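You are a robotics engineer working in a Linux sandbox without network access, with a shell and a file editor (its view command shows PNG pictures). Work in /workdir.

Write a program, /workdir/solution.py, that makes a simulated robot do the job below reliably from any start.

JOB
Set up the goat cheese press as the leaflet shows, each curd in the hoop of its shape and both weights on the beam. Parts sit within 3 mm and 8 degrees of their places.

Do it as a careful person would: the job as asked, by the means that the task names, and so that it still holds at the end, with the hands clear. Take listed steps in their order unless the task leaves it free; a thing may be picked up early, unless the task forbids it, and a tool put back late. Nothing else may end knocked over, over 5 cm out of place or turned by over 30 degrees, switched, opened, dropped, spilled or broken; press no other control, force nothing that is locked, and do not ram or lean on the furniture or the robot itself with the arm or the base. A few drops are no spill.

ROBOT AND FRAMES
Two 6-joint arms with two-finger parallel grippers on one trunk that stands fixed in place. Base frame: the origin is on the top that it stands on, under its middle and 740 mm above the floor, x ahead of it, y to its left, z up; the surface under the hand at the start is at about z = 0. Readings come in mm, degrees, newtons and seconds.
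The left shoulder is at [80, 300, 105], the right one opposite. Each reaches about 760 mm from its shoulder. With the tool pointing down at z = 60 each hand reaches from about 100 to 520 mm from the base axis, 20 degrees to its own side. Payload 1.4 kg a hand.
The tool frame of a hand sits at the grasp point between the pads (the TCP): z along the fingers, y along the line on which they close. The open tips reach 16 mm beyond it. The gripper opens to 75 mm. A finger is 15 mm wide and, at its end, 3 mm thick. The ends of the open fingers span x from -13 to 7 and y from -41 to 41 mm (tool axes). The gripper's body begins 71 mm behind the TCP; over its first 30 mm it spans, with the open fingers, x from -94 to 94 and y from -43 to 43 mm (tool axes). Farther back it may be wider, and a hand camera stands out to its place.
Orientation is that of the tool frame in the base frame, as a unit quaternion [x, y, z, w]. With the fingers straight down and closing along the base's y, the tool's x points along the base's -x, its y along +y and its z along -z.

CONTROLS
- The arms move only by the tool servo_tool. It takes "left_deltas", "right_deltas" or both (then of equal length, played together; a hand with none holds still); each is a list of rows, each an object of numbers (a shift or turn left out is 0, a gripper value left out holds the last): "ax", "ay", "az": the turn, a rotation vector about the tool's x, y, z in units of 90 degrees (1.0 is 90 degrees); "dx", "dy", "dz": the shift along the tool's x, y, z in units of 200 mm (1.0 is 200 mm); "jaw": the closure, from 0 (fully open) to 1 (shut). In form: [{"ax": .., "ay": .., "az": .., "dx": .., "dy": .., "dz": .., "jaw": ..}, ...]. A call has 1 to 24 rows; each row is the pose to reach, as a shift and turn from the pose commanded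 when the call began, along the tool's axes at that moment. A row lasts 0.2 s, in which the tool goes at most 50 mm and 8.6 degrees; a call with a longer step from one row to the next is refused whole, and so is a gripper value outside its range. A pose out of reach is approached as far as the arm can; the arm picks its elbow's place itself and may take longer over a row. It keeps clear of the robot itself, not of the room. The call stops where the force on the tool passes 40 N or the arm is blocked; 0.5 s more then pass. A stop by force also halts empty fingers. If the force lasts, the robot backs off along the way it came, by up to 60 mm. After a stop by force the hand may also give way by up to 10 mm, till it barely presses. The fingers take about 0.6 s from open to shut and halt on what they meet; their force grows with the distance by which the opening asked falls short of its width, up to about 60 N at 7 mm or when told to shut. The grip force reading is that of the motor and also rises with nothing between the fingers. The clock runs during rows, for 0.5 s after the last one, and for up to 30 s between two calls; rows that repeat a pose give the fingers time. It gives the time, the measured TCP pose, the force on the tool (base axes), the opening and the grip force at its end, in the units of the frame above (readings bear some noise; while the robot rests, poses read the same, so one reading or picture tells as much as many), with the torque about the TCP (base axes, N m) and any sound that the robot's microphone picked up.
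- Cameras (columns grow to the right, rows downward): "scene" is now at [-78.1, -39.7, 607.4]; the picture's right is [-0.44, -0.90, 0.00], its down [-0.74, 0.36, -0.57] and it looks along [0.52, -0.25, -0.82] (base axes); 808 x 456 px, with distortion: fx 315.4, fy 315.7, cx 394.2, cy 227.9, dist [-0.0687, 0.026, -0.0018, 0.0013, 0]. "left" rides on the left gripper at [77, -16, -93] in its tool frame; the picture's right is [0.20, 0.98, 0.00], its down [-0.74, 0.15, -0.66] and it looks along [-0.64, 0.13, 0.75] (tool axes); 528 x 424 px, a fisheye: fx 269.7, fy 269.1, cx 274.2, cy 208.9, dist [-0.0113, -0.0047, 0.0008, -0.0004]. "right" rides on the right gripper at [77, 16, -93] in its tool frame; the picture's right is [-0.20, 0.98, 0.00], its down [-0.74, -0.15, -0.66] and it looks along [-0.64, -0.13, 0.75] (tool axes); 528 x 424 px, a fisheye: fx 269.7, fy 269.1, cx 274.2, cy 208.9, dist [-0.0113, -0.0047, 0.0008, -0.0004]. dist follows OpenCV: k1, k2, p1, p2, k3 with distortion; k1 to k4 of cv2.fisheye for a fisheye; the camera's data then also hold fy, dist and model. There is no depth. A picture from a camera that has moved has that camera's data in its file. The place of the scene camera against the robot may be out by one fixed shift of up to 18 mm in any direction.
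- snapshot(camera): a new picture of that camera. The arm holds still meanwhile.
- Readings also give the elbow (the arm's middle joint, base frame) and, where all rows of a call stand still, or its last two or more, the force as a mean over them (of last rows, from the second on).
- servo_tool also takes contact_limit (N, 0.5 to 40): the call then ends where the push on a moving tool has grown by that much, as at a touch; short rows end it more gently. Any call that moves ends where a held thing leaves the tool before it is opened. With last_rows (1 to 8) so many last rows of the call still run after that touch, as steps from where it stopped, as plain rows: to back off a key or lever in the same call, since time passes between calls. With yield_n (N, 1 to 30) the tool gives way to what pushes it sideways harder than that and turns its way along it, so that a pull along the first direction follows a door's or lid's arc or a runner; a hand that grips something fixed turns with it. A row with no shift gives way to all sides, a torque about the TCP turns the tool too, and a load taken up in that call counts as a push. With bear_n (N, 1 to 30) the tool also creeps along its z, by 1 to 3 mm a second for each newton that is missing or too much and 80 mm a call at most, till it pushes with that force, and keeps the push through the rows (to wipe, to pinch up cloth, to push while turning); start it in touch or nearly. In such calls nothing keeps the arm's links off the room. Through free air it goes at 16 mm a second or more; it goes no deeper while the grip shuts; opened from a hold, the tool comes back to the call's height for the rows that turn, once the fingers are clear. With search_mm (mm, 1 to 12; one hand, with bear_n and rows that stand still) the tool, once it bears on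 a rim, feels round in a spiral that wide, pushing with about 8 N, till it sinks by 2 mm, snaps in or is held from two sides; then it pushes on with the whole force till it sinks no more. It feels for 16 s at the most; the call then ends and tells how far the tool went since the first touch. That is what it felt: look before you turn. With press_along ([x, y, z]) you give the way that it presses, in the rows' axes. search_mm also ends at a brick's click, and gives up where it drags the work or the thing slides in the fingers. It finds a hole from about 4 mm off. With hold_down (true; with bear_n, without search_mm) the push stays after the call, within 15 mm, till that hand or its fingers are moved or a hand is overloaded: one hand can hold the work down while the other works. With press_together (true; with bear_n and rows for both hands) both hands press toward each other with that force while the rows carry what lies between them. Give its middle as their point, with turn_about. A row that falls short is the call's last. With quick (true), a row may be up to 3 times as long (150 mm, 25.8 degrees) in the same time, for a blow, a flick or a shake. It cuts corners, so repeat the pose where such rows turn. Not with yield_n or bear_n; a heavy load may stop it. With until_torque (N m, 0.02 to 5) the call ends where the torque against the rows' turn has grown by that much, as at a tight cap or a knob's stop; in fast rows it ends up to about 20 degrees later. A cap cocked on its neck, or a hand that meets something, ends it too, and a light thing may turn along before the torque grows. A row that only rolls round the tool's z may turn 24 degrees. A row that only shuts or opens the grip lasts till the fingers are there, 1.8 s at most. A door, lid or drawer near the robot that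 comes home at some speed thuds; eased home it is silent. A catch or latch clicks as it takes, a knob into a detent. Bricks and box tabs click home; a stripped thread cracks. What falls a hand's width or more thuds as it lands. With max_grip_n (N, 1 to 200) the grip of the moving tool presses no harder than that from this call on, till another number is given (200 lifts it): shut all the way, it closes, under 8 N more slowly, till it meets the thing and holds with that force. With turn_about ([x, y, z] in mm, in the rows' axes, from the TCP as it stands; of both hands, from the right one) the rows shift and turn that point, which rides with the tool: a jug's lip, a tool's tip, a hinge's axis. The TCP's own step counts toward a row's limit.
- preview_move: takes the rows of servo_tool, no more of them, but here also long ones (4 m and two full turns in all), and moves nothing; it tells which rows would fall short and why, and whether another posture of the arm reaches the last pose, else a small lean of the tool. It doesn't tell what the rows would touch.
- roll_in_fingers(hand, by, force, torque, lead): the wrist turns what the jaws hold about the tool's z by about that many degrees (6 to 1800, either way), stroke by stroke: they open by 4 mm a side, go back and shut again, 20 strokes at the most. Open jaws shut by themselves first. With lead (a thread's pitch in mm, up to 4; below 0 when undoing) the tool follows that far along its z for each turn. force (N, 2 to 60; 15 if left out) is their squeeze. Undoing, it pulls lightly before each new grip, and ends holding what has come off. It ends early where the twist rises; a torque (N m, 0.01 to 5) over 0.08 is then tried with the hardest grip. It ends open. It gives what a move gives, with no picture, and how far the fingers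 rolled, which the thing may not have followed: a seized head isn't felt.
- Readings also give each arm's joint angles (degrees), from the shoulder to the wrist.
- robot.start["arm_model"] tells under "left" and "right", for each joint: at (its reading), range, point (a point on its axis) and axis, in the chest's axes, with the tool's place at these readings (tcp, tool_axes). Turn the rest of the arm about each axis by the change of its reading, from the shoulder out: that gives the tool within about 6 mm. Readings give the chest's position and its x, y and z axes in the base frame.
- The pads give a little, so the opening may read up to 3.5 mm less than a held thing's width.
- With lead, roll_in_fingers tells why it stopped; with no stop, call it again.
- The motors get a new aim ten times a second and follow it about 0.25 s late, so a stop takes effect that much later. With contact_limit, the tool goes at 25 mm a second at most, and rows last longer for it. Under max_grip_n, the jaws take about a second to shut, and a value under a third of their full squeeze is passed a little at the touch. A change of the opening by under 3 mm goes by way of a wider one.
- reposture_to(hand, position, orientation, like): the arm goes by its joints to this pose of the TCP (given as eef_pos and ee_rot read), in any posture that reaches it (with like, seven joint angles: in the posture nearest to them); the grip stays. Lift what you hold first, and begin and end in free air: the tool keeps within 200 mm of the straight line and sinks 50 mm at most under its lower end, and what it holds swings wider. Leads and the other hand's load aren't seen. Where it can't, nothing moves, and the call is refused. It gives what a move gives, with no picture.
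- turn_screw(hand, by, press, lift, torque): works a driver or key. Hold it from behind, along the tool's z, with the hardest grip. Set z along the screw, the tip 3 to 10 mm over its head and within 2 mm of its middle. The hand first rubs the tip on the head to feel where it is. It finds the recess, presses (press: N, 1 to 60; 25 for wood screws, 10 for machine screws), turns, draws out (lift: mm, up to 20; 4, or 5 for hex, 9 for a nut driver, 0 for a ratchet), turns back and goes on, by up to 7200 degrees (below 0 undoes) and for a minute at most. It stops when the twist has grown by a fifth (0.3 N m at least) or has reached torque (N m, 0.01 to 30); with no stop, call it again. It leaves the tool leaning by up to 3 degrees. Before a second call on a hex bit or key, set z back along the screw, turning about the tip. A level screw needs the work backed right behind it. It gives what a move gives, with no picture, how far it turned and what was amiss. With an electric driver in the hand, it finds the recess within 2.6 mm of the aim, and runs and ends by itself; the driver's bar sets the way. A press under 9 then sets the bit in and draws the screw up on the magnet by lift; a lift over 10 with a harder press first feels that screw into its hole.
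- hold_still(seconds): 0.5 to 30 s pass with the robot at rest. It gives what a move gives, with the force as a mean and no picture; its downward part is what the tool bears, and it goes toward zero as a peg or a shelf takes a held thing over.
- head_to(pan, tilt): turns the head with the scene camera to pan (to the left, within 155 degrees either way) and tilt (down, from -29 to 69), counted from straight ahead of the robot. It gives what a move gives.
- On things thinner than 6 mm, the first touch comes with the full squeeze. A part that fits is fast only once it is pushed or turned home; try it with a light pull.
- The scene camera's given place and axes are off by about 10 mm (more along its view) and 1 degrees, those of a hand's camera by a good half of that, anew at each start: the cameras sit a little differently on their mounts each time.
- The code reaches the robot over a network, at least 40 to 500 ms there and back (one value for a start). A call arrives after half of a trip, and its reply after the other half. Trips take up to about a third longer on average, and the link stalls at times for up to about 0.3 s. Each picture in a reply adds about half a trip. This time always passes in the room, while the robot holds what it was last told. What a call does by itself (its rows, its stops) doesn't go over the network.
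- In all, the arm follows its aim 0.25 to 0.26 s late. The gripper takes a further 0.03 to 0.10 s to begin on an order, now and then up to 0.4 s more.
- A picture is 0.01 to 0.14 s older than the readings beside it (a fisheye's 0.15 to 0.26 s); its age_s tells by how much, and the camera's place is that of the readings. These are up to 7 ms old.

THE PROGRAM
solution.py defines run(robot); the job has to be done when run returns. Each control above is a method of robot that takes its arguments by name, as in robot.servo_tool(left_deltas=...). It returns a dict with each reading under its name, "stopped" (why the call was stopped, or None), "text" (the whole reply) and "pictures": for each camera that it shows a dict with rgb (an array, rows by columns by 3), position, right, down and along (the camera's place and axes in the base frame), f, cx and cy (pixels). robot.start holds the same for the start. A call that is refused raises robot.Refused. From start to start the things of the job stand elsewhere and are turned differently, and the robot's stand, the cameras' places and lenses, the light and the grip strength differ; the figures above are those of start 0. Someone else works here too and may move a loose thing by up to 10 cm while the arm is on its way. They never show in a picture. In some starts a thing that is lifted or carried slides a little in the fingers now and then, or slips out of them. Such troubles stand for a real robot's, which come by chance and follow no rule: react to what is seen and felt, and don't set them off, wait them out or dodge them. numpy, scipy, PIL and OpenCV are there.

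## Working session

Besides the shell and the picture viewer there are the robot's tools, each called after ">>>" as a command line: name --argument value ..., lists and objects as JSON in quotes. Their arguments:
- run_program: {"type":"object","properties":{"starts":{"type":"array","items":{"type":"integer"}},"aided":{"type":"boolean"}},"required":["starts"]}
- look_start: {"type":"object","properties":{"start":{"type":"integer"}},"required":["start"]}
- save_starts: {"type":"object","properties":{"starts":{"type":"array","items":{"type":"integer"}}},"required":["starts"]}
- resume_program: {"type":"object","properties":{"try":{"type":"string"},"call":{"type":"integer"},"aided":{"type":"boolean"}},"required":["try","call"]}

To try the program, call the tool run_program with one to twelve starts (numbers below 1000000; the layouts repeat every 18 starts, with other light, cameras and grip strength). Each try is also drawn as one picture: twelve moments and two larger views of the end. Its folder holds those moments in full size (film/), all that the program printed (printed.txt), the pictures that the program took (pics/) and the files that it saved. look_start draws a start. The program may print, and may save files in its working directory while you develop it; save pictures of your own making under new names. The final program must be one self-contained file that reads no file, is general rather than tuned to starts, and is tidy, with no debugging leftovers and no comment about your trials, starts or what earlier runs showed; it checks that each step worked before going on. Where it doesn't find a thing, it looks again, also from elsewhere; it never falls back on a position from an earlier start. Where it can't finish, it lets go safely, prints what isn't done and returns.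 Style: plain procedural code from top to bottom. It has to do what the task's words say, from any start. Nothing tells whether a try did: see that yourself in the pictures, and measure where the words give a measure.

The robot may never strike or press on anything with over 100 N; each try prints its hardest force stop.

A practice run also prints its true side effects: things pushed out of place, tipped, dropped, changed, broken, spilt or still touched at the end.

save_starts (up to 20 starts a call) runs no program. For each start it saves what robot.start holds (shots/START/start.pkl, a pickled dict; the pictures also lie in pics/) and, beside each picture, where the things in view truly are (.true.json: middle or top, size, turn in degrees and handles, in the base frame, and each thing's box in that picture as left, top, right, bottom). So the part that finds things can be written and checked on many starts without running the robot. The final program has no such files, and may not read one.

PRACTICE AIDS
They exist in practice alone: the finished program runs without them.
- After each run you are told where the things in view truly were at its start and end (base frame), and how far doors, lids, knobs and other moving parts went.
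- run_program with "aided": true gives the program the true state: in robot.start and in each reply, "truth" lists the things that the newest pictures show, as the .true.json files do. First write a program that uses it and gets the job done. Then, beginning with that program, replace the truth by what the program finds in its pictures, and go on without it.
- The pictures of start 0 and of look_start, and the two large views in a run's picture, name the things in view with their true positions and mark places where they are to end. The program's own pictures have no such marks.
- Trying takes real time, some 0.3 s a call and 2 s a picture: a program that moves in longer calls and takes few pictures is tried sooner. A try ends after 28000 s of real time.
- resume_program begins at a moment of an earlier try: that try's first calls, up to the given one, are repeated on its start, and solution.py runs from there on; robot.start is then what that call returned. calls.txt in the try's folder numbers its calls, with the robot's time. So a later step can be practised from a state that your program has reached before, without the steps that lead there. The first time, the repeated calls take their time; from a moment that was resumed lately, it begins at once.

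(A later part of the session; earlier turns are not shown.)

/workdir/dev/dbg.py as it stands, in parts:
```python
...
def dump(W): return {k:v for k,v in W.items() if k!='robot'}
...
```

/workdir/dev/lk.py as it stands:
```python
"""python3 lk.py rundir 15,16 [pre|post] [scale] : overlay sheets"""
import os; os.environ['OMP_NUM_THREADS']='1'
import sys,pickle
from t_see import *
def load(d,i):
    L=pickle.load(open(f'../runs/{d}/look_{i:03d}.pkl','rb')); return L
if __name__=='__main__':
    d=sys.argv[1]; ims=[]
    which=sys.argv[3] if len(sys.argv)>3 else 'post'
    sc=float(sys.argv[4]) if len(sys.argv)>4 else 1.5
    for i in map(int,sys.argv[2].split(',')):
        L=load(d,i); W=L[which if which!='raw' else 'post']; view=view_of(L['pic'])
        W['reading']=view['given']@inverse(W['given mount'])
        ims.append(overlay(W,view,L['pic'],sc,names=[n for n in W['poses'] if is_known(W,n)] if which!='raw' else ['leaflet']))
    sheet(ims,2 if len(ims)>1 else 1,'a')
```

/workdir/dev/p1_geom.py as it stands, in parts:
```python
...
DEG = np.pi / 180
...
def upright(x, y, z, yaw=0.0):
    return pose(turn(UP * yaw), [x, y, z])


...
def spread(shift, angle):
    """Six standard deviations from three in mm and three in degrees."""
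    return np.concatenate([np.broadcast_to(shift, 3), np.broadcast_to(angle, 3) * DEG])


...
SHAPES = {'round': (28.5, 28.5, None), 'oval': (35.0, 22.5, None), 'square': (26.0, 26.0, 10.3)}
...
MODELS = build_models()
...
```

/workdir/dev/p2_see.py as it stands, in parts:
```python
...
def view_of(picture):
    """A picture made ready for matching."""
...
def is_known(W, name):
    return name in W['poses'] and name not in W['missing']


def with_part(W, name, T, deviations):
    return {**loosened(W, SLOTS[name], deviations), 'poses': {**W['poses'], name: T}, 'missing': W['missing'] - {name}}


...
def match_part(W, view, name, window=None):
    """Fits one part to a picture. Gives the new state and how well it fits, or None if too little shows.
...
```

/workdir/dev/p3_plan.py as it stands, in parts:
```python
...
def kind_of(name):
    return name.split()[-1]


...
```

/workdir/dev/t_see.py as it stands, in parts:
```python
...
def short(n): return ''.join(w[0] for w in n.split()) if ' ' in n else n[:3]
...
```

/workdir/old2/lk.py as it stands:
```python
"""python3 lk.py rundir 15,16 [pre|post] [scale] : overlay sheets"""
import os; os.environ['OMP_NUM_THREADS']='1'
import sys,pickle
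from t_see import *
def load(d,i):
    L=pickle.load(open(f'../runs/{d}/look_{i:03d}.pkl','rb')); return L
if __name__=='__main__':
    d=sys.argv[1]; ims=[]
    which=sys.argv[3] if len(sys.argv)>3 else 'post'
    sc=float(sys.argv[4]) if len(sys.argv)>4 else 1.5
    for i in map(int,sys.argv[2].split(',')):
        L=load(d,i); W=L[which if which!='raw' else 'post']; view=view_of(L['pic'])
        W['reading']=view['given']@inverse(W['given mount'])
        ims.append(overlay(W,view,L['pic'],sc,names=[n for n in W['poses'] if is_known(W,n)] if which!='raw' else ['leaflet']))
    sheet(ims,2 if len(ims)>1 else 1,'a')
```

```bash
cd /workdir/dev; cat p2_see.py
```

```text
from p1_geom import *


# ---------------------------------------------------------------- pictures and edges

def view_of(picture):
    """A picture made ready for matching."""
    view = {key: picture[key] for key in ('f', 'fy', 'cx', 'cy', 'dist')}
    view['image'] = cv2.GaussianBlur(picture['rgb'].astype(np.float32), (0, 0), 0.6)
    view['soft'] = cv2.GaussianBlur(np.log(view['image'] + 8), (0, 0), 1.2)
    axes = np.array([picture['right'], picture['down'], picture['along']]).T
    view['given'] = pose(turn(turn_of(axes)), picture['position'])
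    return view


def project(view, X):
    """The fisheye's pixels of points in the camera's frame."""
    d, r = view['dist'], np.hypot(X[..., 0], X[..., 1]) + 1e-9
    t = np.arctan2(r, X[..., 2])
    scale = t * np.polyval([d[3], d[2], d[1], d[0], 1], t * t) / r
    return np.stack([view['f'] * X[..., 0] * scale + view['cx'], view['fy'] * X[..., 1] * scale + view['cy']], -1)


def in_picture(view, X):
    uv, size = project(view, X), np.array(view['image'].shape[1::-1])
    return (unit(X)[..., 2] > 0.52) & ((uv > 3) & (uv < size - 4)).all(-1)


def sample(image, uv):
    return cv2.remap(image, uv.astype(np.float32), None, cv2.INTER_LINEAR, borderMode=cv2.BORDER_REPLICATE)


def camera_pose(W):
    return tool_pose(W) @ W['mount']


def shade(upward):
    """How bright a face is, by how far it looks up."""
    return 0.62 + np.where(upward > 0, 0.38, 0.3) * upward


def through(planes, points, ways):
    """Where lines enter and leave a convex solid, and by which face they leave it."""
    slope = ways @ planes[:, :3].T
    at = -(points @ planes[:, :3].T + planes[:, 3]) / np.where(np.abs(slope) < 1e-9, 1e-9, slope)
    exits = np.where(slope > -1e-9, at, 1e6)
    return np.where(slope > -1e-9, -1e6, at).max(1), exits.min(1), exits.argmin(1)


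def bodies(W, but=None):
    """Everything that can hide a thing, as (model, pose)."""
    found = [(MODELS[name], part_pose(W, name)) for name in W['poses'] if name not in W['missing'] and name != but]
    return found + [(gripper_model(W['opening']), tool_pose(W))]


def cast(things, points, eye, own=None):
    """Tells which points are hidden from the eye, and the colour of what lies behind each.

    Rims other than those of the points' own model count as a little thicker and higher."""
    ways, lengths = unit(eye - points), np.linalg.norm(eye - points, axis=1)
    nearest, colours = np.full(len(points), -1e4), np.ones((len(points), 3))
    for model, T in things:
        middle = T[:3, 3] + T[:3, 2] * model['height'] / 2
        near = np.flatnonzero(np.linalg.norm(np.cross(middle - points, ways), axis=1)
                              < np.hypot(model['radius'], model['height'] / 2))
        local, way = carry(inverse(T), points[near]), ways[near] @ T[:3, :3]
        for solid in model['solids'] if len(near) else []:
            grown = np.array([0, 0, 0, 1.6 * (solid['hole'] is not None and model is not own)])
            enter, leave, face = through(solid['planes'] - grown, local, way)
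            upward = solid['planes'][face, 2]
            if solid['hole'] is not None:
                hole_enter, hole_leave, _ = through(solid['hole'] + grown, local, way)
                inside = (hole_leave >= leave) & (hole_enter < leave)
                leave, upward = np.where(inside, hole_enter, leave), np.where(inside, -0.5, upward)
            hit = (np.minimum(leave, lengths[near]) > enter) & (leave > nearest[near])
            nearest[near[hit]] = leave[hit]
            colours[near[hit]] = np.outer(shade(upward[hit]), solid['colour'])
    return nearest > 0.3, colours


def model_edges(model, eye):
    """Edge points that face the eye: places, tangents and the colours on both sides (nan: background)."""
    points, tangents, below, above, colour = np.split(model['rings'], 5, axis=1)
    facing = [(unit(eye - points) * normals).sum(1, keepdims=True) for normals in (below, above)]
    sides = [np.where(f > 0, shade(normals[:, 2:]) * colour, np.nan) for f, normals in zip(facing, (below, above))]
    rows = [np.hstack([points, tangents] + sides)[np.maximum(*facing)[:, 0] > 0.06]]
    for places, normals, heights, colour in model['walls']:
        f = ((eye[:2] - places) * normals).sum(1)
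        g = np.roll(f, -1)
        for i in np.flatnonzero((f > 0) != (g > 0)):
            at = places[i] + (places[(i + 1) % len(f)] - places[i]) * f[i] / (f[i] - g[i])
            rest = np.r_[0, 0, 1 if f[i] > 0 else -1, [np.nan] * 3, shade(0) * np.array(colour)]
            rows.append([np.r_[at, z, rest] for z in heights])
    return np.split(np.vstack(rows), 4, axis=1)


def at_ends(points, tangents):
    """Which edge points lie on the ends of a long part."""
    return (np.abs(tangents[:, 1]) > 0.95) & (np.abs(points[:, 0]) > 100)


def visible_edges(W, view, name, seen_as):
    """The edges of a part that show when it has the pose seen_as in the camera, and their share of all.

    Blue parts are told by their tint alone, which shadows leave as it is. The plain board has no share
    in a picture that shows neither of its ends."""
    camera, model = camera_pose(W), MODELS[name]
    model = model.get('sunk', model) if name in W['seated'] else model
    points, tangents, first, second = model_edges(model, inverse(seen_as)[:3, 3])
    T, eye = camera @ seen_as, camera[:3, 3]
    own = cast([(model, T)], carry(T, points), eye, model)[0]
    keep = ~own & in_picture(view, carry(seen_as, points))
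    hidden, behind = cast(bodies(W, name) + [(model, T)], carry(T, points[keep]), eye, model)
    first, second = (np.where(np.isnan(side[keep]), behind, side[keep]) for side in (first, second))
    contrast, by_tint = (second - first) / (first + second) * 2, model['shade'] == 'blue'
    contrast -= contrast.mean(1, keepdims=True) * by_tint
    good = ~hidden & (np.linalg.norm(contrast, axis=1) > 0.2)
    points, tangents, share = points[keep][good], tangents[keep][good], (~hidden).sum() / max((~own).sum(), 1)
    share *= name != 'board' or at_ends(points, tangents).sum() >= 8
    return dict(points=points, tangents=tangents, contrast=contrast[good], lenience=0.5, by_tint=by_tint, share=share)


def edge_slopes(view, edges, seen_as):
    """Pixels and normals of edge points, and how they move along these with a nudge of their part."""
    X = carry(seen_as, edges['points'])
    uv = project(view, X)
    moves = (project(view, X[:, None] + 0.01 * seen_as[:3, :3].T) - uv[:, None]) / 0.01
    along = unit(np.einsum('nij,ni->nj', moves, edges['tangents']))
    normals = along[:, ::-1] * [1, -1]
    slopes = np.einsum('nij,nj->ni', moves, normals)
    return uv, normals, np.hstack([slopes, np.cross(edges['points'], slopes)])


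def response(rise, edges):
    """How well changes of colour answer to those expected. Shadow and gloss may reverse the brightness."""
    expected = unit(edges['contrast'])
    reversal = np.maximum(-rise.mean(-1) * expected.sum(-1), 0)
    return (rise * expected).sum(-1) + (1 + edges['lenience']) * reversal


def measure_edges(view, edges, uv, normals, reach):
    """How far along its normal each edge lies in the picture, and how strong it is there.

    Blur lets the bright side of an edge grow, which is taken off."""
    s = np.arange(-reach - 0.75, reach + 0.76, 0.25)
    lines, side = uv[:, None] + normals[:, None] * s[:, None], normals[:, None, ::-1] * [1, -1]
    profile = sum(sample(view['image'], lines + side * k) for k in (-1, 0, 1)) / 3
    usual = (profile[:, 6:] + profile[:, :-6]) / 2 if edges['by_tint'] else profile.mean(1, keepdims=True)
    rise = (profile[:, 6:] - profile[:, :-6]) / (usual + 8)
    answer, s = response(rise.swapaxes(0, 1), edges).T, s[4:-4]
    before, here, after = answer[:, :-2], answer[:, 1:-1], answer[:, 2:]
    peaks = np.where((here >= after) & (here > before), here, 0)
    best = np.arange(len(uv)), (peaks * np.exp(-(s / reach) ** 2)).argmax(1)
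    a, b, c = before[best], here[best], after[best]
    between = np.clip((a - c) / np.minimum(a - 2 * b + c, -1e-9), -1, 1) / 8
    growth = (2.6 if edges['by_tint'] else 0.27) * rise[:, 1:-1][best].mean(1)
    return s[best[1]] + between + growth, np.maximum(peaks[best], 0)


def coarse_step(view, edges, seen_as, prior):
    """Searches a grid over the directions in which the pose is too uncertain for edges to be followed."""
    few = {key: edges[key][::len(edges['points']) // 90 + 1] for key in ('points', 'tangents', 'contrast')}
    few['lenience'] = 0
    uv, normals, slopes = edge_slopes(view, few, seen_as)
    root = np.linalg.cholesky(prior)
    pixels, directions = np.linalg.eigh(root.T @ slopes.T @ slopes @ root / len(uv))
    pixels = np.sqrt(np.maximum(pixels, 0))
    if pixels.max() < 0.6:
        return np.zeros(6)
    spacing = 1.2
    while np.prod(2 * (3 * pixels // spacing) + 1) > 12000:
        spacing *= 1.1
    ticks = [np.arange(-(3 * p // spacing), 3 * p // spacing + 1) * spacing / max(p, 1e-6) for p in pixels]
    grid = np.stack(np.meshgrid(*ticks), -1).reshape(-1, 6)
    grid = grid[(grid ** 2).sum(1) < 12]
    steps = grid @ (root @ directions).T
    uv = project(view, carry(seen_as @ nudge(steps), few['points']))
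    wide = normals * max(1.3, 0.7 * spacing)
    rise = response(sample(view['soft'], uv + wide) - sample(view['soft'], uv - wide), few)
    return steps[(np.clip(rise, -0.1, 0.3).mean(1) - 0.002 * (grid ** 2).sum(1)).argmax()]


def follow_edges(view, edges, seen_as, prior, step, reaches):
    """Nudges a pose till its edges lie on those of the picture.

    Gives the nudge, the information in the edges and the share of them that fit. The sides of a long
    part fit wherever it lies along them, so its ends have to fit as well."""
    for reach in reaches:
        uv, normals, slopes = edge_slopes(view, edges, seen_as @ nudge(step))
        offsets, strength = measure_edges(view, edges, uv, normals, reach)
        change = np.zeros(6)
        for _ in range(4):
            misfit = offsets - slopes @ change
            weights = np.clip(strength / 0.2, 0, 1) / (1 + (misfit * 3 / reach) ** 2) / 0.7 ** 2
            information = slopes.T @ (slopes * weights[:, None])
            change = np.linalg.solve(np.eye(6) + prior @ information, prior @ slopes.T @ (weights * offsets) - step)
        step = step_of(nudge(step) @ nudge(change))
    expected = np.minimum(np.linalg.norm(edges['contrast'], axis=1), 1)
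    fits = (np.abs(misfit) < 1.1) & (strength > 0.03 + 0.08 * expected)
    ends = at_ends(edges['points'], edges['tangents'])
    support = np.average(fits, weights=expected)
    if ends.sum() >= 8:
        support = min(support, np.average(fits[ends], weights=expected[ends]) + 0.35)
    return step, information, support


# ---------------------------------------------------------------- the filter

CAL, PLAY = slice(0, CAL_SIZE), slice(CAL_SIZE, CAL_SIZE + 6)
SLOTS = {name: slice(PLAY.stop + 6 * i, PLAY.stop + 6 * i + 6) for i, name in enumerate(NAMES)}
STATE_SIZE = PLAY.stop + 6 * len(NAMES)
PLAY_SPREAD = spread(0.7, 0.2)
FREE, LEANING = spread([60, 60, 0.2], [0.1, 0.1, 30]), spread([60, 60, 4], [7, 7, 30])
GOOD_FIT, SURE_FIT = 0.68, 0.76


def adjoint(T):
    """Carries a nudge of the frame T into the frame in which T is given."""
    R = T[:3, :3]
    return np.block([[R, np.cross(T[:3, 3], R.T).T], [0 * R, R]])


def loosened(W, slot, deviations):
    """A copy of the state in which one pose has this uncertainty and no tie to the rest."""
    cov = W['cov'].copy()
    cov[slot, :] = cov[:, slot] = 0
    cov[slot, slot] = np.diag(deviations ** 2)
    return {**W, 'cov': cov}


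def is_known(W, name):
    return name in W['poses'] and name not in W['missing']


def with_part(W, name, T, deviations):
    return {**loosened(W, SLOTS[name], deviations), 'poses': {**W['poses'], name: T}, 'missing': W['missing'] - {name}}


def shaken(W, slot, deviations):
    """A copy of the state in which one pose may have changed by this much."""
    cov = W['cov'].copy()
    cov[slot, slot] += np.diag(deviations ** 2)
    return {**W, 'cov': cov}


def slid(W, shift, angle):
    """A copy of the state in which the held part may have slid and turned between the pads."""
    cov, slot = W['cov'].copy(), SLOTS[W['held']]
    about = adjoint(inverse(W['poses'][W['held']]) @ pose(np.eye(3), PINCH))
    fall = np.r_[tool_pose(W)[2, :3] * [shift, 0, shift], 0, 0, 0]
    rest = np.diag(spread([shift / 3, shift / 8, shift / 3], [angle / 2, angle, angle / 3]) ** 2)
    cov[slot, slot] += about @ (np.outer(fall, fall) + rest) @ about.T
    return {**W, 'cov': cov}


def advanced(W, change):
    return {**W, 'cal': W['cal'] + change[CAL], 'play': W['play'] + change[PLAY],
            'poses': {name: T @ nudge(change[SLOTS[name]]) for name, T in W['poses'].items()}}


def pose_in_camera(W, name):
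    return inverse(camera_pose(W)) @ part_pose(W, name)


def view_slopes(W, name):
    """How the pose of a part in the camera is nudged by each figure of the state."""
    camera = np.zeros((6, STATE_SIZE))
    if name != W['held']:
        camera[:, CAL] = calibration_slopes(W, W['reading'], W['mount'])
        camera[:, PLAY] = adjoint(inverse(W['mount']))
    slopes = -adjoint(inverse(pose_in_camera(W, name))) @ camera
    slopes[:, SLOTS[name]] = np.eye(6)
    return slopes


def sight_noise(seen_as, edges):
    """The error of a pose that blur and the model's own faults leave, however many edges show."""
    middle = edges['points'].mean(0)
    sight = middle - inverse(seen_as)[:3, 3]
    blur = 0.1 + np.linalg.norm(sight) / 1200
    reach = np.maximum(edges['points'].std(0)[:2] * 1.4, 10)
    noise = np.diag(np.r_[[blur] * 3, blur / reach[::-1], blur / reach.max()] ** 2)
    noise[:3, :3] += np.outer(sight, sight) * (0.6 * blur / reach.max()) ** 2
    about = adjoint(pose(np.eye(3), middle))
    return about @ noise @ about.T


def match_part(W, view, name, window=None):
    """Fits one part to a picture. Gives the new state and how well it fits, or None if too little shows.

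    A window (along x, along y, round z) keeps the search near the part's place in the picture."""
    seen_as = pose_in_camera(W, name)
    edges = visible_edges(W, view, name, seen_as)
    if len(edges['points']) < 14:
        return None
    slopes, noise = view_slopes(W, name), sight_noise(seen_as, edges)
    prior = near = slopes @ W['cov'] @ slopes.T + noise
    if window is not None:
        sight = edges['points'].mean(0) - inverse(seen_as)[:3, 3]
        across = np.eye(6)[[0, 1, 5]]
        across[:2, 2] = -sight[:2] / sight[2]
        near = np.linalg.inv(np.linalg.inv(prior) + across.T @ np.diag(np.power(window, -2.0)) @ across)
    step, _, support = follow_edges(view, edges, seen_as, near, coarse_step(view, edges, seen_as, near), (3, 2.5))
    if support < SURE_FIT and window is None:
        other, _, other_support = follow_edges(view, edges, seen_as, near, np.zeros(6), (3, 2.5))
        step = other if other_support > support else step
    edges = visible_edges(W, view, name, seen_as @ nudge(step))
    if len(edges['points']) < 14:
        return None
    step, information, support = follow_edges(view, edges, seen_as, prior, step, (2.5, 2, 2))
    pull, ties = np.linalg.solve(prior, step), W['cov'] @ slopes.T
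    goal, new = seen_as @ nudge(step - noise @ pull), advanced(W, ties @ pull)
    for _ in range(2 if np.abs(step[:3]).max() > 2 else 0):
        new = advanced(new, ties @ np.linalg.solve(prior, step_of(inverse(pose_in_camera(new, name)) @ goal)))
    cov = W['cov'] - ties @ np.linalg.solve(np.eye(6) + information @ prior, information) @ ties.T
    new['cov'] = (cov + cov.T) / 2
    return dict(state=new, support=support, surprise=step @ pull, share=edges['share'], count=len(edges['points']),
                seen_as=seen_as @ nudge(step))


def convincing(match):
    return match is not None and match['support'] > GOOD_FIT and match['surprise'] < 22


def fit_mount(W, view):
    """Finds how the camera sits on the hand from the outline of the open fingers."""
    rows = []
    for side in (1, -1):
        for i, (a, b, count) in enumerate(FINGER_EDGES):
            points = (np.linspace(a, b, count) + [0, W['opening'] / 2, 0]) * [1, side, 1]
            way = unit(np.subtract(b, a)) * [1, side, 1] if count > 1 else np.array([0, -side, 0])
            rows.append(np.c_[points, np.tile(way * side * (1 if i < 2 else -1), (count, 1))])
    points, tangents = np.split(np.vstack(rows), 2, axis=1)
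    edges = dict(points=points, tangents=tangents, contrast=np.ones_like(points), lenience=-1, by_tint=False)
    seen_as, across = inverse(W['given mount']), adjoint(W['given mount'])
    prior = across @ np.diag(spread(5, 0.6) ** 2) @ across.T
    step = coarse_step(view, edges, seen_as, prior)
    step, _, support = follow_edges(view, edges, seen_as, prior, step, (6, 4, 3, 2, 2))
    return inverse(seen_as @ nudge(step)), support


# ---------------------------------------------------------------- finding parts

AREA, CELL = np.array([[-20.0, -880.0], [800.0, 300.0]]), 2.5
CELLS = np.stack(np.meshgrid(*[np.arange(a, b, CELL) for a, b in AREA.T]), -1)


def ground_height(W, places, but=()):
    """The height of the highest known thing over each place of the table."""
    heights = np.zeros(len(places))
    for name in set(W['poses']) - W['missing'] - {W['held'], *but}:
        T = W['poses'][name]
        local = carry(inverse(T), np.c_[places, 0 * heights])
        for solid in MODELS[name]['solids']:
            if name != 'tray' or solid['hole'] is None:
                enter, leave, _ = through(solid['planes'], local, np.tile(T[2, :3], (len(places), 1)))
                heights = np.where(leave > enter, np.maximum(heights, leave), heights)
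    return heights


def floor_under(W, name, places):
    """The height of the ground for a part at each place, without the part itself and what it carries."""
    riders = {'base': W['seated'], 'board': [shape + ' curd' for shape in SHAPES]}
    return ground_height(W, places, [name, *riders.get(name, [])])


def table_colour(W, view):
    places = CELLS[::10, ::10].reshape(-1, 2)
    points = np.c_[places, 0 * places[:, 0]][(np.abs(places - [320, -280]) < [240, 440]).all(1)]
    camera = camera_pose(W)
    points = points[in_picture(view, carry(inverse(camera), points))]
    points = points[~cast(bodies(W), points, camera[:3, 3])[0]]
    if len(points) < 20:
        return None
    return np.median(sample(view['image'], project(view, carry(inverse(camera), points))[None])[0], axis=0)


def likeness_map(W, view, colour, height):
    """How much each cell of a level plane at this height looks like a top face of this colour."""
    X = carry(inverse(camera_pose(W)), np.dstack([CELLS, np.full(CELLS.shape[:2], height)]))
    off = np.log((sample(view['image'], project(view, X)) + 2) / (view['table'] * colour + 2))
    bright = off.mean(2)
    tint = ((off - bright[..., None]) ** 2).sum(2)
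    return (np.exp(-tint / 0.05 - (bright / 0.42) ** 2) * in_picture(view, X)).astype(np.float32)


def template(model, yaw):
    """A kernel that answers to the part's top face: positive on it, negative round it."""
    shape, offset, _ = model['top_face']
    half = int((np.hypot(*shape[:2]) + 10) / CELL)

    def filled(grown):
        points = outline(shape, offset + grown, (32,) if shape[2] is None else (9, 9, 4))[0]
        if shape[2] == 0:
            points = np.array([(1, 1), (-1, 1), (-1, -1), (1, -1)]) * (np.array(shape[:2]) + grown)
        fine = (points @ turn(UP * yaw)[:2, :2].T / CELL + half + 0.5) * 3 - 0.5
        image = cv2.fillConvexPoly(np.zeros((6 * half + 3,) * 2, np.float32), np.int32(fine * 16), 1, shift=4)
        return cv2.resize(image, (2 * half + 1,) * 2, interpolation=cv2.INTER_AREA)
    if model['shade'] == 'rim':
        on, off = filled(1.5) - filled(-1.5), filled(7) - filled(3) + filled(-3) - filled(-7)
    else:
        on, off = filled(0) - filled(-14), filled(8) - filled(1)
    return on / on.sum() - off / off.sum()


def leaflet_candidates(W, view):
    """Poses, best first, at which the leaflet may face the robot: there its margin outshines what lies round it."""
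    points, tangents, _, face, _ = np.split(MODELS['leaflet']['rings'][1::3], 5, axis=1)
    sides = points + np.cross(tangents, face) * np.array([-5, 6])[:, None, None]
    places, to_camera = CELLS[::3, ::3].reshape(-1, 2), inverse(camera_pose(W))
    places = places[(places[:, 0] > 400) & (np.abs(places[:, 1]) < 400)]
    brightness, best = view['soft'].mean(2), []
    for yaw in np.arange(-130, -49, 2.5) * DEG:
        X = carry(to_camera @ pose(turn(UP * yaw), np.c_[places, 0 * places[:, 0]]), sides.reshape(-1, 3))
        inside, outside = np.split(sample(brightness, project(view, X)), 2, axis=1)
        scores = (np.clip(inside - outside, -0.1, 0.3) * in_picture(view, X[:, len(points):])).mean(1)
        best.append((scores.max(), upright(*places[scores.argmax()], 0, yaw)))
    return [T for _, T in sorted(best, key=lambda entry: -entry[0])[:3]]


def candidates(W, view, name, floor):
    """Poses, best first, at which a part may stand on a floor of this height."""
    if name == 'leaflet':
        return leaflet_candidates(W, view)
    model = MODELS[name]
    likeness = likeness_map(W, view, model['colour'], floor + model['top_face'][2])
    period = min(model['symmetry'], np.pi)
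    yaws = np.linspace(0, period, max(1, int(period * model['radius'] / 9)), endpoint=False) - period
    best, best_yaw = np.zeros_like(likeness), np.zeros_like(likeness)
    for yaw in yaws:
        score = cv2.filter2D(likeness, -1, template(model, yaw), borderType=cv2.BORDER_CONSTANT)
        best_yaw[score > best] = yaw
        best = np.maximum(best, score)
    peaks = (best > 0.13) & (best == cv2.dilate(best, np.ones((13, 13))))
    places, scores, yaws = CELLS[peaks], best[peaks], best_yaw[peaks]
    free = np.abs(floor_under(W, name, places) - floor) < 3
    camera = camera_pose(W)
    tops = np.c_[places, np.full(len(places), floor + model['top_face'][2])]
    free &= ~cast(bodies(W), tops, camera[:3, 3])[0] | (model['radius'] > 100)
    poses = [upright(*places[i], floor, yaws[i]) for i in np.argsort(-scores) if free[i]][:3]
    others = {'tray': [upright(0, 0, 0, np.pi)], 'board': [upright(-35, 0, 0), upright(35, 0, 0)]}
    return poses + [T @ other for T in poses for other in others.get(name, [])]


def standing_where_seen(W, name, seen_as, floor):
    """The upright pose on a floor that lies on the same line of sight as seen_as."""
    camera, half = camera_pose(W), MODELS[name]['top_face'][2]
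    T = camera @ seen_as
    sight = T[:3, 3] + T[:3, 2] * half - camera[:3, 3]
    return upright(*(camera[:3, 3] + sight * (floor + half - camera[2, 3]) / sight[2])[:2], floor, yaw_of(T))


def floors_for(W, name):
    """The heights on which a part may stand: at first that of its store, later all round its last place."""
    if name.endswith('curd') and not is_known(W, 'board'):
        return []
    if name not in W['poses']:
        return [BOARD_TOP, 0] if name.endswith('curd') else [0]
    places = CELLS[::3, ::3].reshape(-1, 2)
    places = places[np.linalg.norm(places - W['poses'][name][:2, 3], axis=1) < 110]
    heights, counts = np.unique(floor_under(W, name, places).round(), return_counts=True)
    return [0] if name in ('base', 'board') else sorted({0, *heights[counts > 12]})


def find_parts(W, view, names):
    """Looks all over the picture for parts whose places aren't known. The best matches are taken first."""
    view['table'] = table_colour(W, view)
    found = []
    for name in names if view['table'] is not None else []:
        radius = MODELS[name]['radius']
        window = (max(3, radius / 12), 3, np.clip(300 / radius, 1.5, 8) * DEG)
        least_support, least_share = (0.9, 0.4) if name == 'leaflet' else (SURE_FIT, 0.55)
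        for floor in floors_for(W, name):
            for T in candidates(W, view, name, floor):
                for doubt in (FREE, LEANING) if name in W['dropped'] else (FREE,):
                    match = match_part(with_part(W, name, T, doubt), view, name, window)
                    if convincing(match) and match['support'] > least_support and match['share'] > least_share:
                        merit = match['support'] - 0.04 * (doubt is LEANING)
                        found.append((merit, name, match['seen_as'], floor, doubt))
    for _, name, seen_as, floor, doubt in sorted(found, key=lambda entry: -entry[0]):
        T = standing_where_seen(W, name, seen_as, floor) if doubt is FREE else camera_pose(W) @ seen_as
        if not is_known(W, name) and floor_under(W, name, T[None, :2, 3])[0] < floor + 3:
            match = match_part(with_part(W, name, T, doubt), view, name, (1, 1, DEG))
            W = match['state'] if convincing(match) else W
    return W


def follow_parts(W, view):
    """Updates the state from all known parts in a picture. Gives it with each part's match."""
    counts = {name: len(visible_edges(W, view, name, pose_in_camera(W, name))['points'])
              for name in W['poses'] if is_known(W, name)}
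    waiting, matches = sorted((name for name in counts if counts[name] > 20), key=counts.get, reverse=True), {}
    for _ in range(2):
        before = len(waiting)
        for name in list(waiting):
            matches[name] = match_part(W, view, name)
            if convincing(matches[name]):
                W = matches[name]['state']
                waiting.remove(name)
        if len(waiting) == before:
            break
    return W, matches
```

```bash
cd /workdir/dev; export OMP_NUM_THREADS=1; python3 lk.py 022_start103 2,3,9,10 post 1.5; python3 - <<'E'
from lk import *
for i in (2,3,10,12,179):
    W=load('022_start103',i)['post']; print(i,{short(n):T[:2,3].round().tolist() for n,T in W['poses'].items() if 'foll' in n},W['missing'])
E
grep -o " of[+!]*[0-9]*/[0-9]*" ../runs/022_start103/dbg.txt | tr -d '\n'
```

```text
2 {'rf': [236.0, 19.0], 'of': [357.0, 120.0]} set()
3 {'rf': [236.0, 20.0], 'of': [357.0, 121.0]} set()
10 {'rf': [238.0, 20.0], 'of': [358.0, 122.0]} set()
12 {'rf': [237.0, 20.0], 'of': [358.0, 122.0]} set()
179 {'rf': [241.0, 18.0], 'of': [361.0, 119.0]} set()
 of79/5 of86/8 of!64/5 of+64/3 of78/6 of80/2 of79/5 of81/2 of82/2 of76/10 of+60/6 of86/1 of+64/15 of80/4 of88/7 of!62/4 of!51/4 of75/4 of79/3 of89/6 of!62/5 of!58/4 of78/4 of79/3 of87/6 of!62/5 of!49/3 of78/3 of80/3 of87/6 of!62/6 of!57/3 of76/3 of81/3 of87/5 of!63/5 of!46/3 of77/4 of77/3 of86/6 of!59/6 of!57/5 of75/3 of78/3 of83/6 of!62/6 of!48/6
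```

View /workdir/v/a.png

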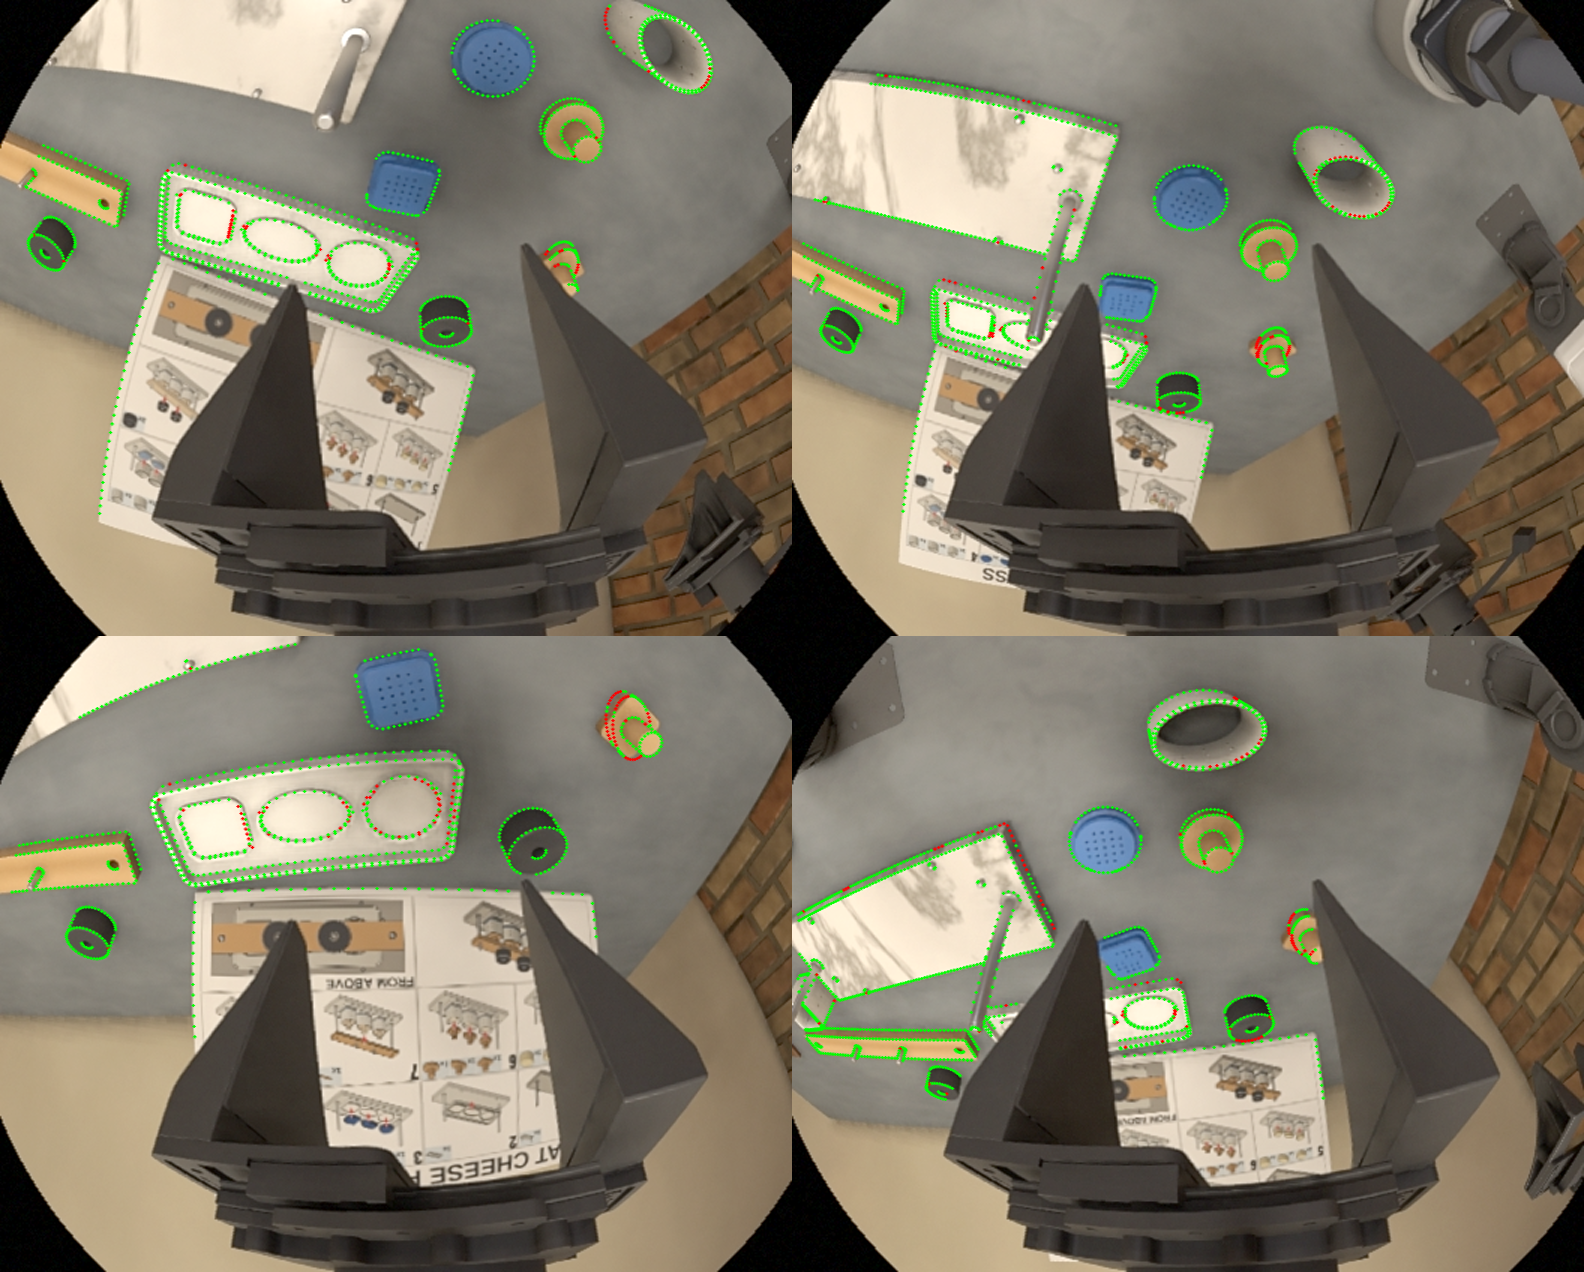

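```bash
cd /workdir/dev; export OMP_NUM_THREADS=1; nproc; cat > t_rival.py <<'E'
from lk import *
import p4_job as J,glob,time,multiprocessing as mp
from p4_job import *
def job(a):
    d,i=a
    try: L=load(d,i)
    except Exception: return []
    W=L['post']; view=view_of(L['pic']); out=[]
    for n in W['poses']:
        if n.split()[0] not in SHAPES or not is_known(W,n) or n in W['seated'] or n==W['held']: continue
        m=match_part(W,view,n)
        if m is None or m['share']<0.3: continue
        T=W['poses'][n]; without={**W,'missing':W['missing']|{n}}; t=time.time()
        for sh in SHAPES:
            r=f'{sh} {kind_of(n)}'
            if r==n: continue
            ms=[match_part(with_part(without,r,T@upright(0,0,0,y),spread([3,3,.2],[.1,.1,7])),view,r) for y in np.arange(0,MODELS[r]['symmetry'] or .1,30*DEG)]
            ms=[x for x in ms if x and x['surprise']<22]
            if ms:
                b=max(ms,key=lambda x:x['support']); out.append((d,i,n,r,m['support'],m['share'],m['count'],b['support'],b['share'],np.linalg.norm(m['seen_as'][:3,3]),time.time()-t))
    return out
if __name__=='__main__':
    runs=[p.split('/')[-1] for p in sorted(glob.glob('../runs/022_start*'))]
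    jobs=[(d,i) for d in runs for i in list(range(1,14))+list(range(14,100,6))]
    with mp.Pool(6) as p: R=sum(p.map(job,jobs,4),[])
    pickle.dump(R,open('rival.pkl','wb')); print(len(R))
E
time python3 t_rival.py
```

```text
1
1476
real	2m9.463s
user	3m59.765s
sys	0m2.842s
```

```bash
cd /workdir/dev; export OMP_NUM_THREADS=1; python3 - <<'E'
import pickle,collections,numpy as np
R=pickle.load(open('rival.pkl','rb'))
D=collections.defaultdict(list)
for r in R:
    if r[0]=='022_start103' and r[2]=='oval follower': print(r[1],r[3],np.round(r[4:],2)); continue
    D[r[2],r[3]].append(r[4:])
for k,v in sorted(D.items(),key=lambda kv:kv[0][0].split()[::-1]):
    a=np.array(v); g=a[a[:,1]>0.9]; h=a[(a[:,1]>0.55)&(a[:,1]<=0.9)]
    pc=lambda x,q:np.percentile(x,q).round(2) if len(x) else None
    print(f'{k[0]:16} as {k[1].split()[0]:7} full {len(g):3} own',pc(g[:,0],[0,10,50]),'rival',pc(g[:,3],[10,50,90,100]),'lead',pc(g[:,3]-g[:,0],100),'| part',len(h),'own',pc(h[:,0],[0,50]),'rival',pc(h[:,3],[50,100]),'lead',pc(h[:,3]-h[:,0],100))
print(np.mean([r[-1] for r in R]))
E
```

```text
2 round follower [8.3000e-01 5.3000e-01 5.5000e+01 8.3000e-01 5.2000e-01 4.4229e+02
 1.4000e-01]
2 square follower [  0.83   0.53  55.     1.     0.5  442.29   0.46]
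3 round follower [7.9000e-01 1.0000e+00 1.0400e+02 8.3000e-01 1.0000e+00 4.9183e+02
 1.3000e-01]
3 square follower [  0.79   1.   104.     1.     1.   491.83   0.59]
4 round follower [8.6000e-01 1.0000e+00 1.0700e+02 8.7000e-01 1.0000e+00 5.4712e+02
 1.0000e-01]
4 square follower [8.6000e-01 1.0000e+00 1.0700e+02 1.0000e+00 1.0000e+00 5.4712e+02
 4.1000e-01]
9 round follower [6.400e-01 1.000e+00 1.040e+02 6.700e-01 1.000e+00 3.675e+02 7.000e-02]
9 square follower [6.400e-01 1.000e+00 1.040e+02 9.900e-01 1.000e+00 3.675e+02 2.600e-01]
10 round follower [8.0000e-01 6.0000e-01 6.1000e+01 7.1000e-01 5.6000e-01 4.4221e+02
 1.3000e-01]
10 square follower [8.0000e-01 6.0000e-01 6.1000e+01 1.0000e+00 5.9000e-01 4.4221e+02
 4.1000e-01]
20 round follower [8.2000e-01 4.6000e-01 4.9000e+01 8.4000e-01 4.7000e-01 4.8098e+02
 1.0000e-01]
20 square follower [8.2000e-01 4.6000e-01 4.9000e+01 1.0000e+00 5.0000e-01 4.8098e+02
 3.2000e-01]
86 round follower [8.4000e-01 3.5000e-01 3.7000e+01 9.0000e-01 3.0000e-01 4.6386e+02
 1.2000e-01]
86 square follower [8.4000e-01 3.5000e-01 3.7000e+01 1.0000e+00 3.3000e-01 4.6386e+02
 4.3000e-01]
98 round follower [8.100e-01 1.000e+00 1.040e+02 8.000e-01 1.000e+00 4.935e+02 5.000e-02]
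98 square follower [8.100e-01 1.000e+00 1.040e+02 1.000e+00 1.000e+00 4.935e+02 4.400e-01]
oval curd        as round   full  16 own [0.72 0.82 0.92] rival [0.25 0.36 0.5  0.57] lead -0.34 | part 29 own [0.88 0.91] rival [0.58 0.9 ] lead 0.0
oval curd        as square  full  16 own [0.72 0.82 0.92] rival [0.34 0.48 0.56 0.64] lead -0.32 | part 25 own [0.88 0.91] rival [0.58 0.94] lead 0.04
round curd       as oval    full  26 own [0.85 0.9  0.92] rival [0.3  0.46 0.53 0.58] lead -0.35 | part 21 own [0.85 0.91] rival [0.61 0.87] lead 0.0
round curd       as square  full  24 own [0.85 0.9  0.92] rival [0.32 0.58 0.63 0.68] lead -0.27 | part 19 own [0.85 0.91] rival [0.7  0.86] lead -0.01
square curd      as round   full  14 own [0.86 0.88 0.92] rival [0.35 0.52 0.67 0.72] lead -0.17 | part 20 own [0.83 0.9 ] rival [0.68 0.89] lead 0.02
square curd      as oval    full  14 own [0.86 0.88 0.92] rival [0.37 0.5  0.61 0.66] lead -0.26 | part 20 own [0.83 0.9 ] rival [0.66 0.91] lead 0.02
oval follower    as round   full  29 own [0.92 0.95 1.  ] rival [0.46 0.53 0.59 0.72] lead -0.28 | part 30 own [0.91 1.  ] rival [0.59 0.86] lead -0.14
oval follower    as square  full  28 own [0.92 0.95 1.  ] rival [0.58 0.63 0.71 0.75] lead -0.2 | part 29 own [0.91 1.  ] rival [0.71 1.  ] lead 0.0
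round follower   as oval    full  50 own [0.69 0.94 0.99] rival [0.5  0.57 0.65 0.78] lead 0.09 | part 23 own [0.89 1.  ] rival [0.63 0.98] lead 0.02
round follower   as square  full  49 own [0.69 0.94 0.99] rival [0.53 0.68 0.77 0.8 ] lead 0.05 | part 23 own [0.89 1.  ] rival [0.65 0.88] lead -0.08
square follower  as round   full  29 own [0.88 0.96 1.  ] rival [0.67 0.84 0.9  0.95] lead -0.05 | part 11 own [0.95 0.99] rival [0.82 0.98] lead -0.01
square follower  as oval    full  29 own [0.88 0.96 1.  ] rival [0.69 0.83 0.89 0.92] lead -0.08 | part 11 own [0.95 0.99] rival [0.84 0.99] lead -0.0
oval hoop        as round   full  32 own [0.82 0.86 0.9 ] rival [0.29 0.4  0.57 0.62] lead -0.27 | part 17 own [0.82 0.93] rival [0.55 0.8 ] lead -0.09
oval hoop        as square  full  32 own [0.82 0.86 0.9 ] rival [0.3  0.46 0.54 0.64] lead -0.26 | part 17 own [0.82 0.93] rival [0.62 0.72] lead -0.12
round hoop       as oval    full  37 own [0.71 0.8  0.89] rival [0.34 0.5  0.68 0.82] lead 0.08 | part 14 own [0.68 0.88] rival [0.65 0.84] lead 0.08
round hoop       as square  full  37 own [0.71 0.8  0.89] rival [0.44 0.62 0.72 0.87] lead 0.15 | part 13 own [0.68 0.88] rival [0.66 0.86] lead -0.01
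square hoop      as round   full  25 own [0.77 0.78 0.92] rival [0.41 0.55 0.65 0.71] lead -0.09 | part 33 own [0.78 0.89] rival [0.59 0.77] lead -0.12
square hoop      as oval    full  25 own [0.77 0.78 0.92] rival [0.41 0.54 0.66 0.77] lead -0.01 | part 33 own [0.78 0.89] rival [0.66 0.83] lead -0.04
oval plate       as round   full  29 own [0.94 1.   1.  ] rival [0.24 0.33 0.46 0.58] lead -0.38 | part 8 own [0.86 1.  ] rival [0.4 0.6] lead -0.4
oval plate       as square  full  29 own [0.94 0.98 1.  ] rival [0.34 0.41 0.48 0.58] lead -0.42 | part 10 own [0.86 1.  ] rival [0.48 0.91] lead -0.05
round plate      as oval    full  49 own [0.98 1.   1.  ] rival [0.33 0.39 0.59 0.83] lead -0.15 | part 18 own [0.84 1.  ] rival [0.65 0.78] lead -0.19
round plate      as square  full  49 own [0.98 1.   1.  ] rival [0.33 0.42 0.52 0.61] lead -0.39 | part 18 own [0.84 1.  ] rival [0.5  0.58] lead -0.39
square plate     as round   full  58 own [0.93 1.   1.  ] rival [0.28 0.42 0.58 0.64] lead -0.36 | part 27 own [0.76 1.  ] rival [0.55 0.72] lead -0.28
square plate     as oval    full  58 own [0.93 1.   1.  ] rival [0.34 0.44 0.56 0.62] lead -0.38 | part 27 own [0.76 1.  ] rival [0.63 0.76] lead -0.13
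0.5944084995161227
```

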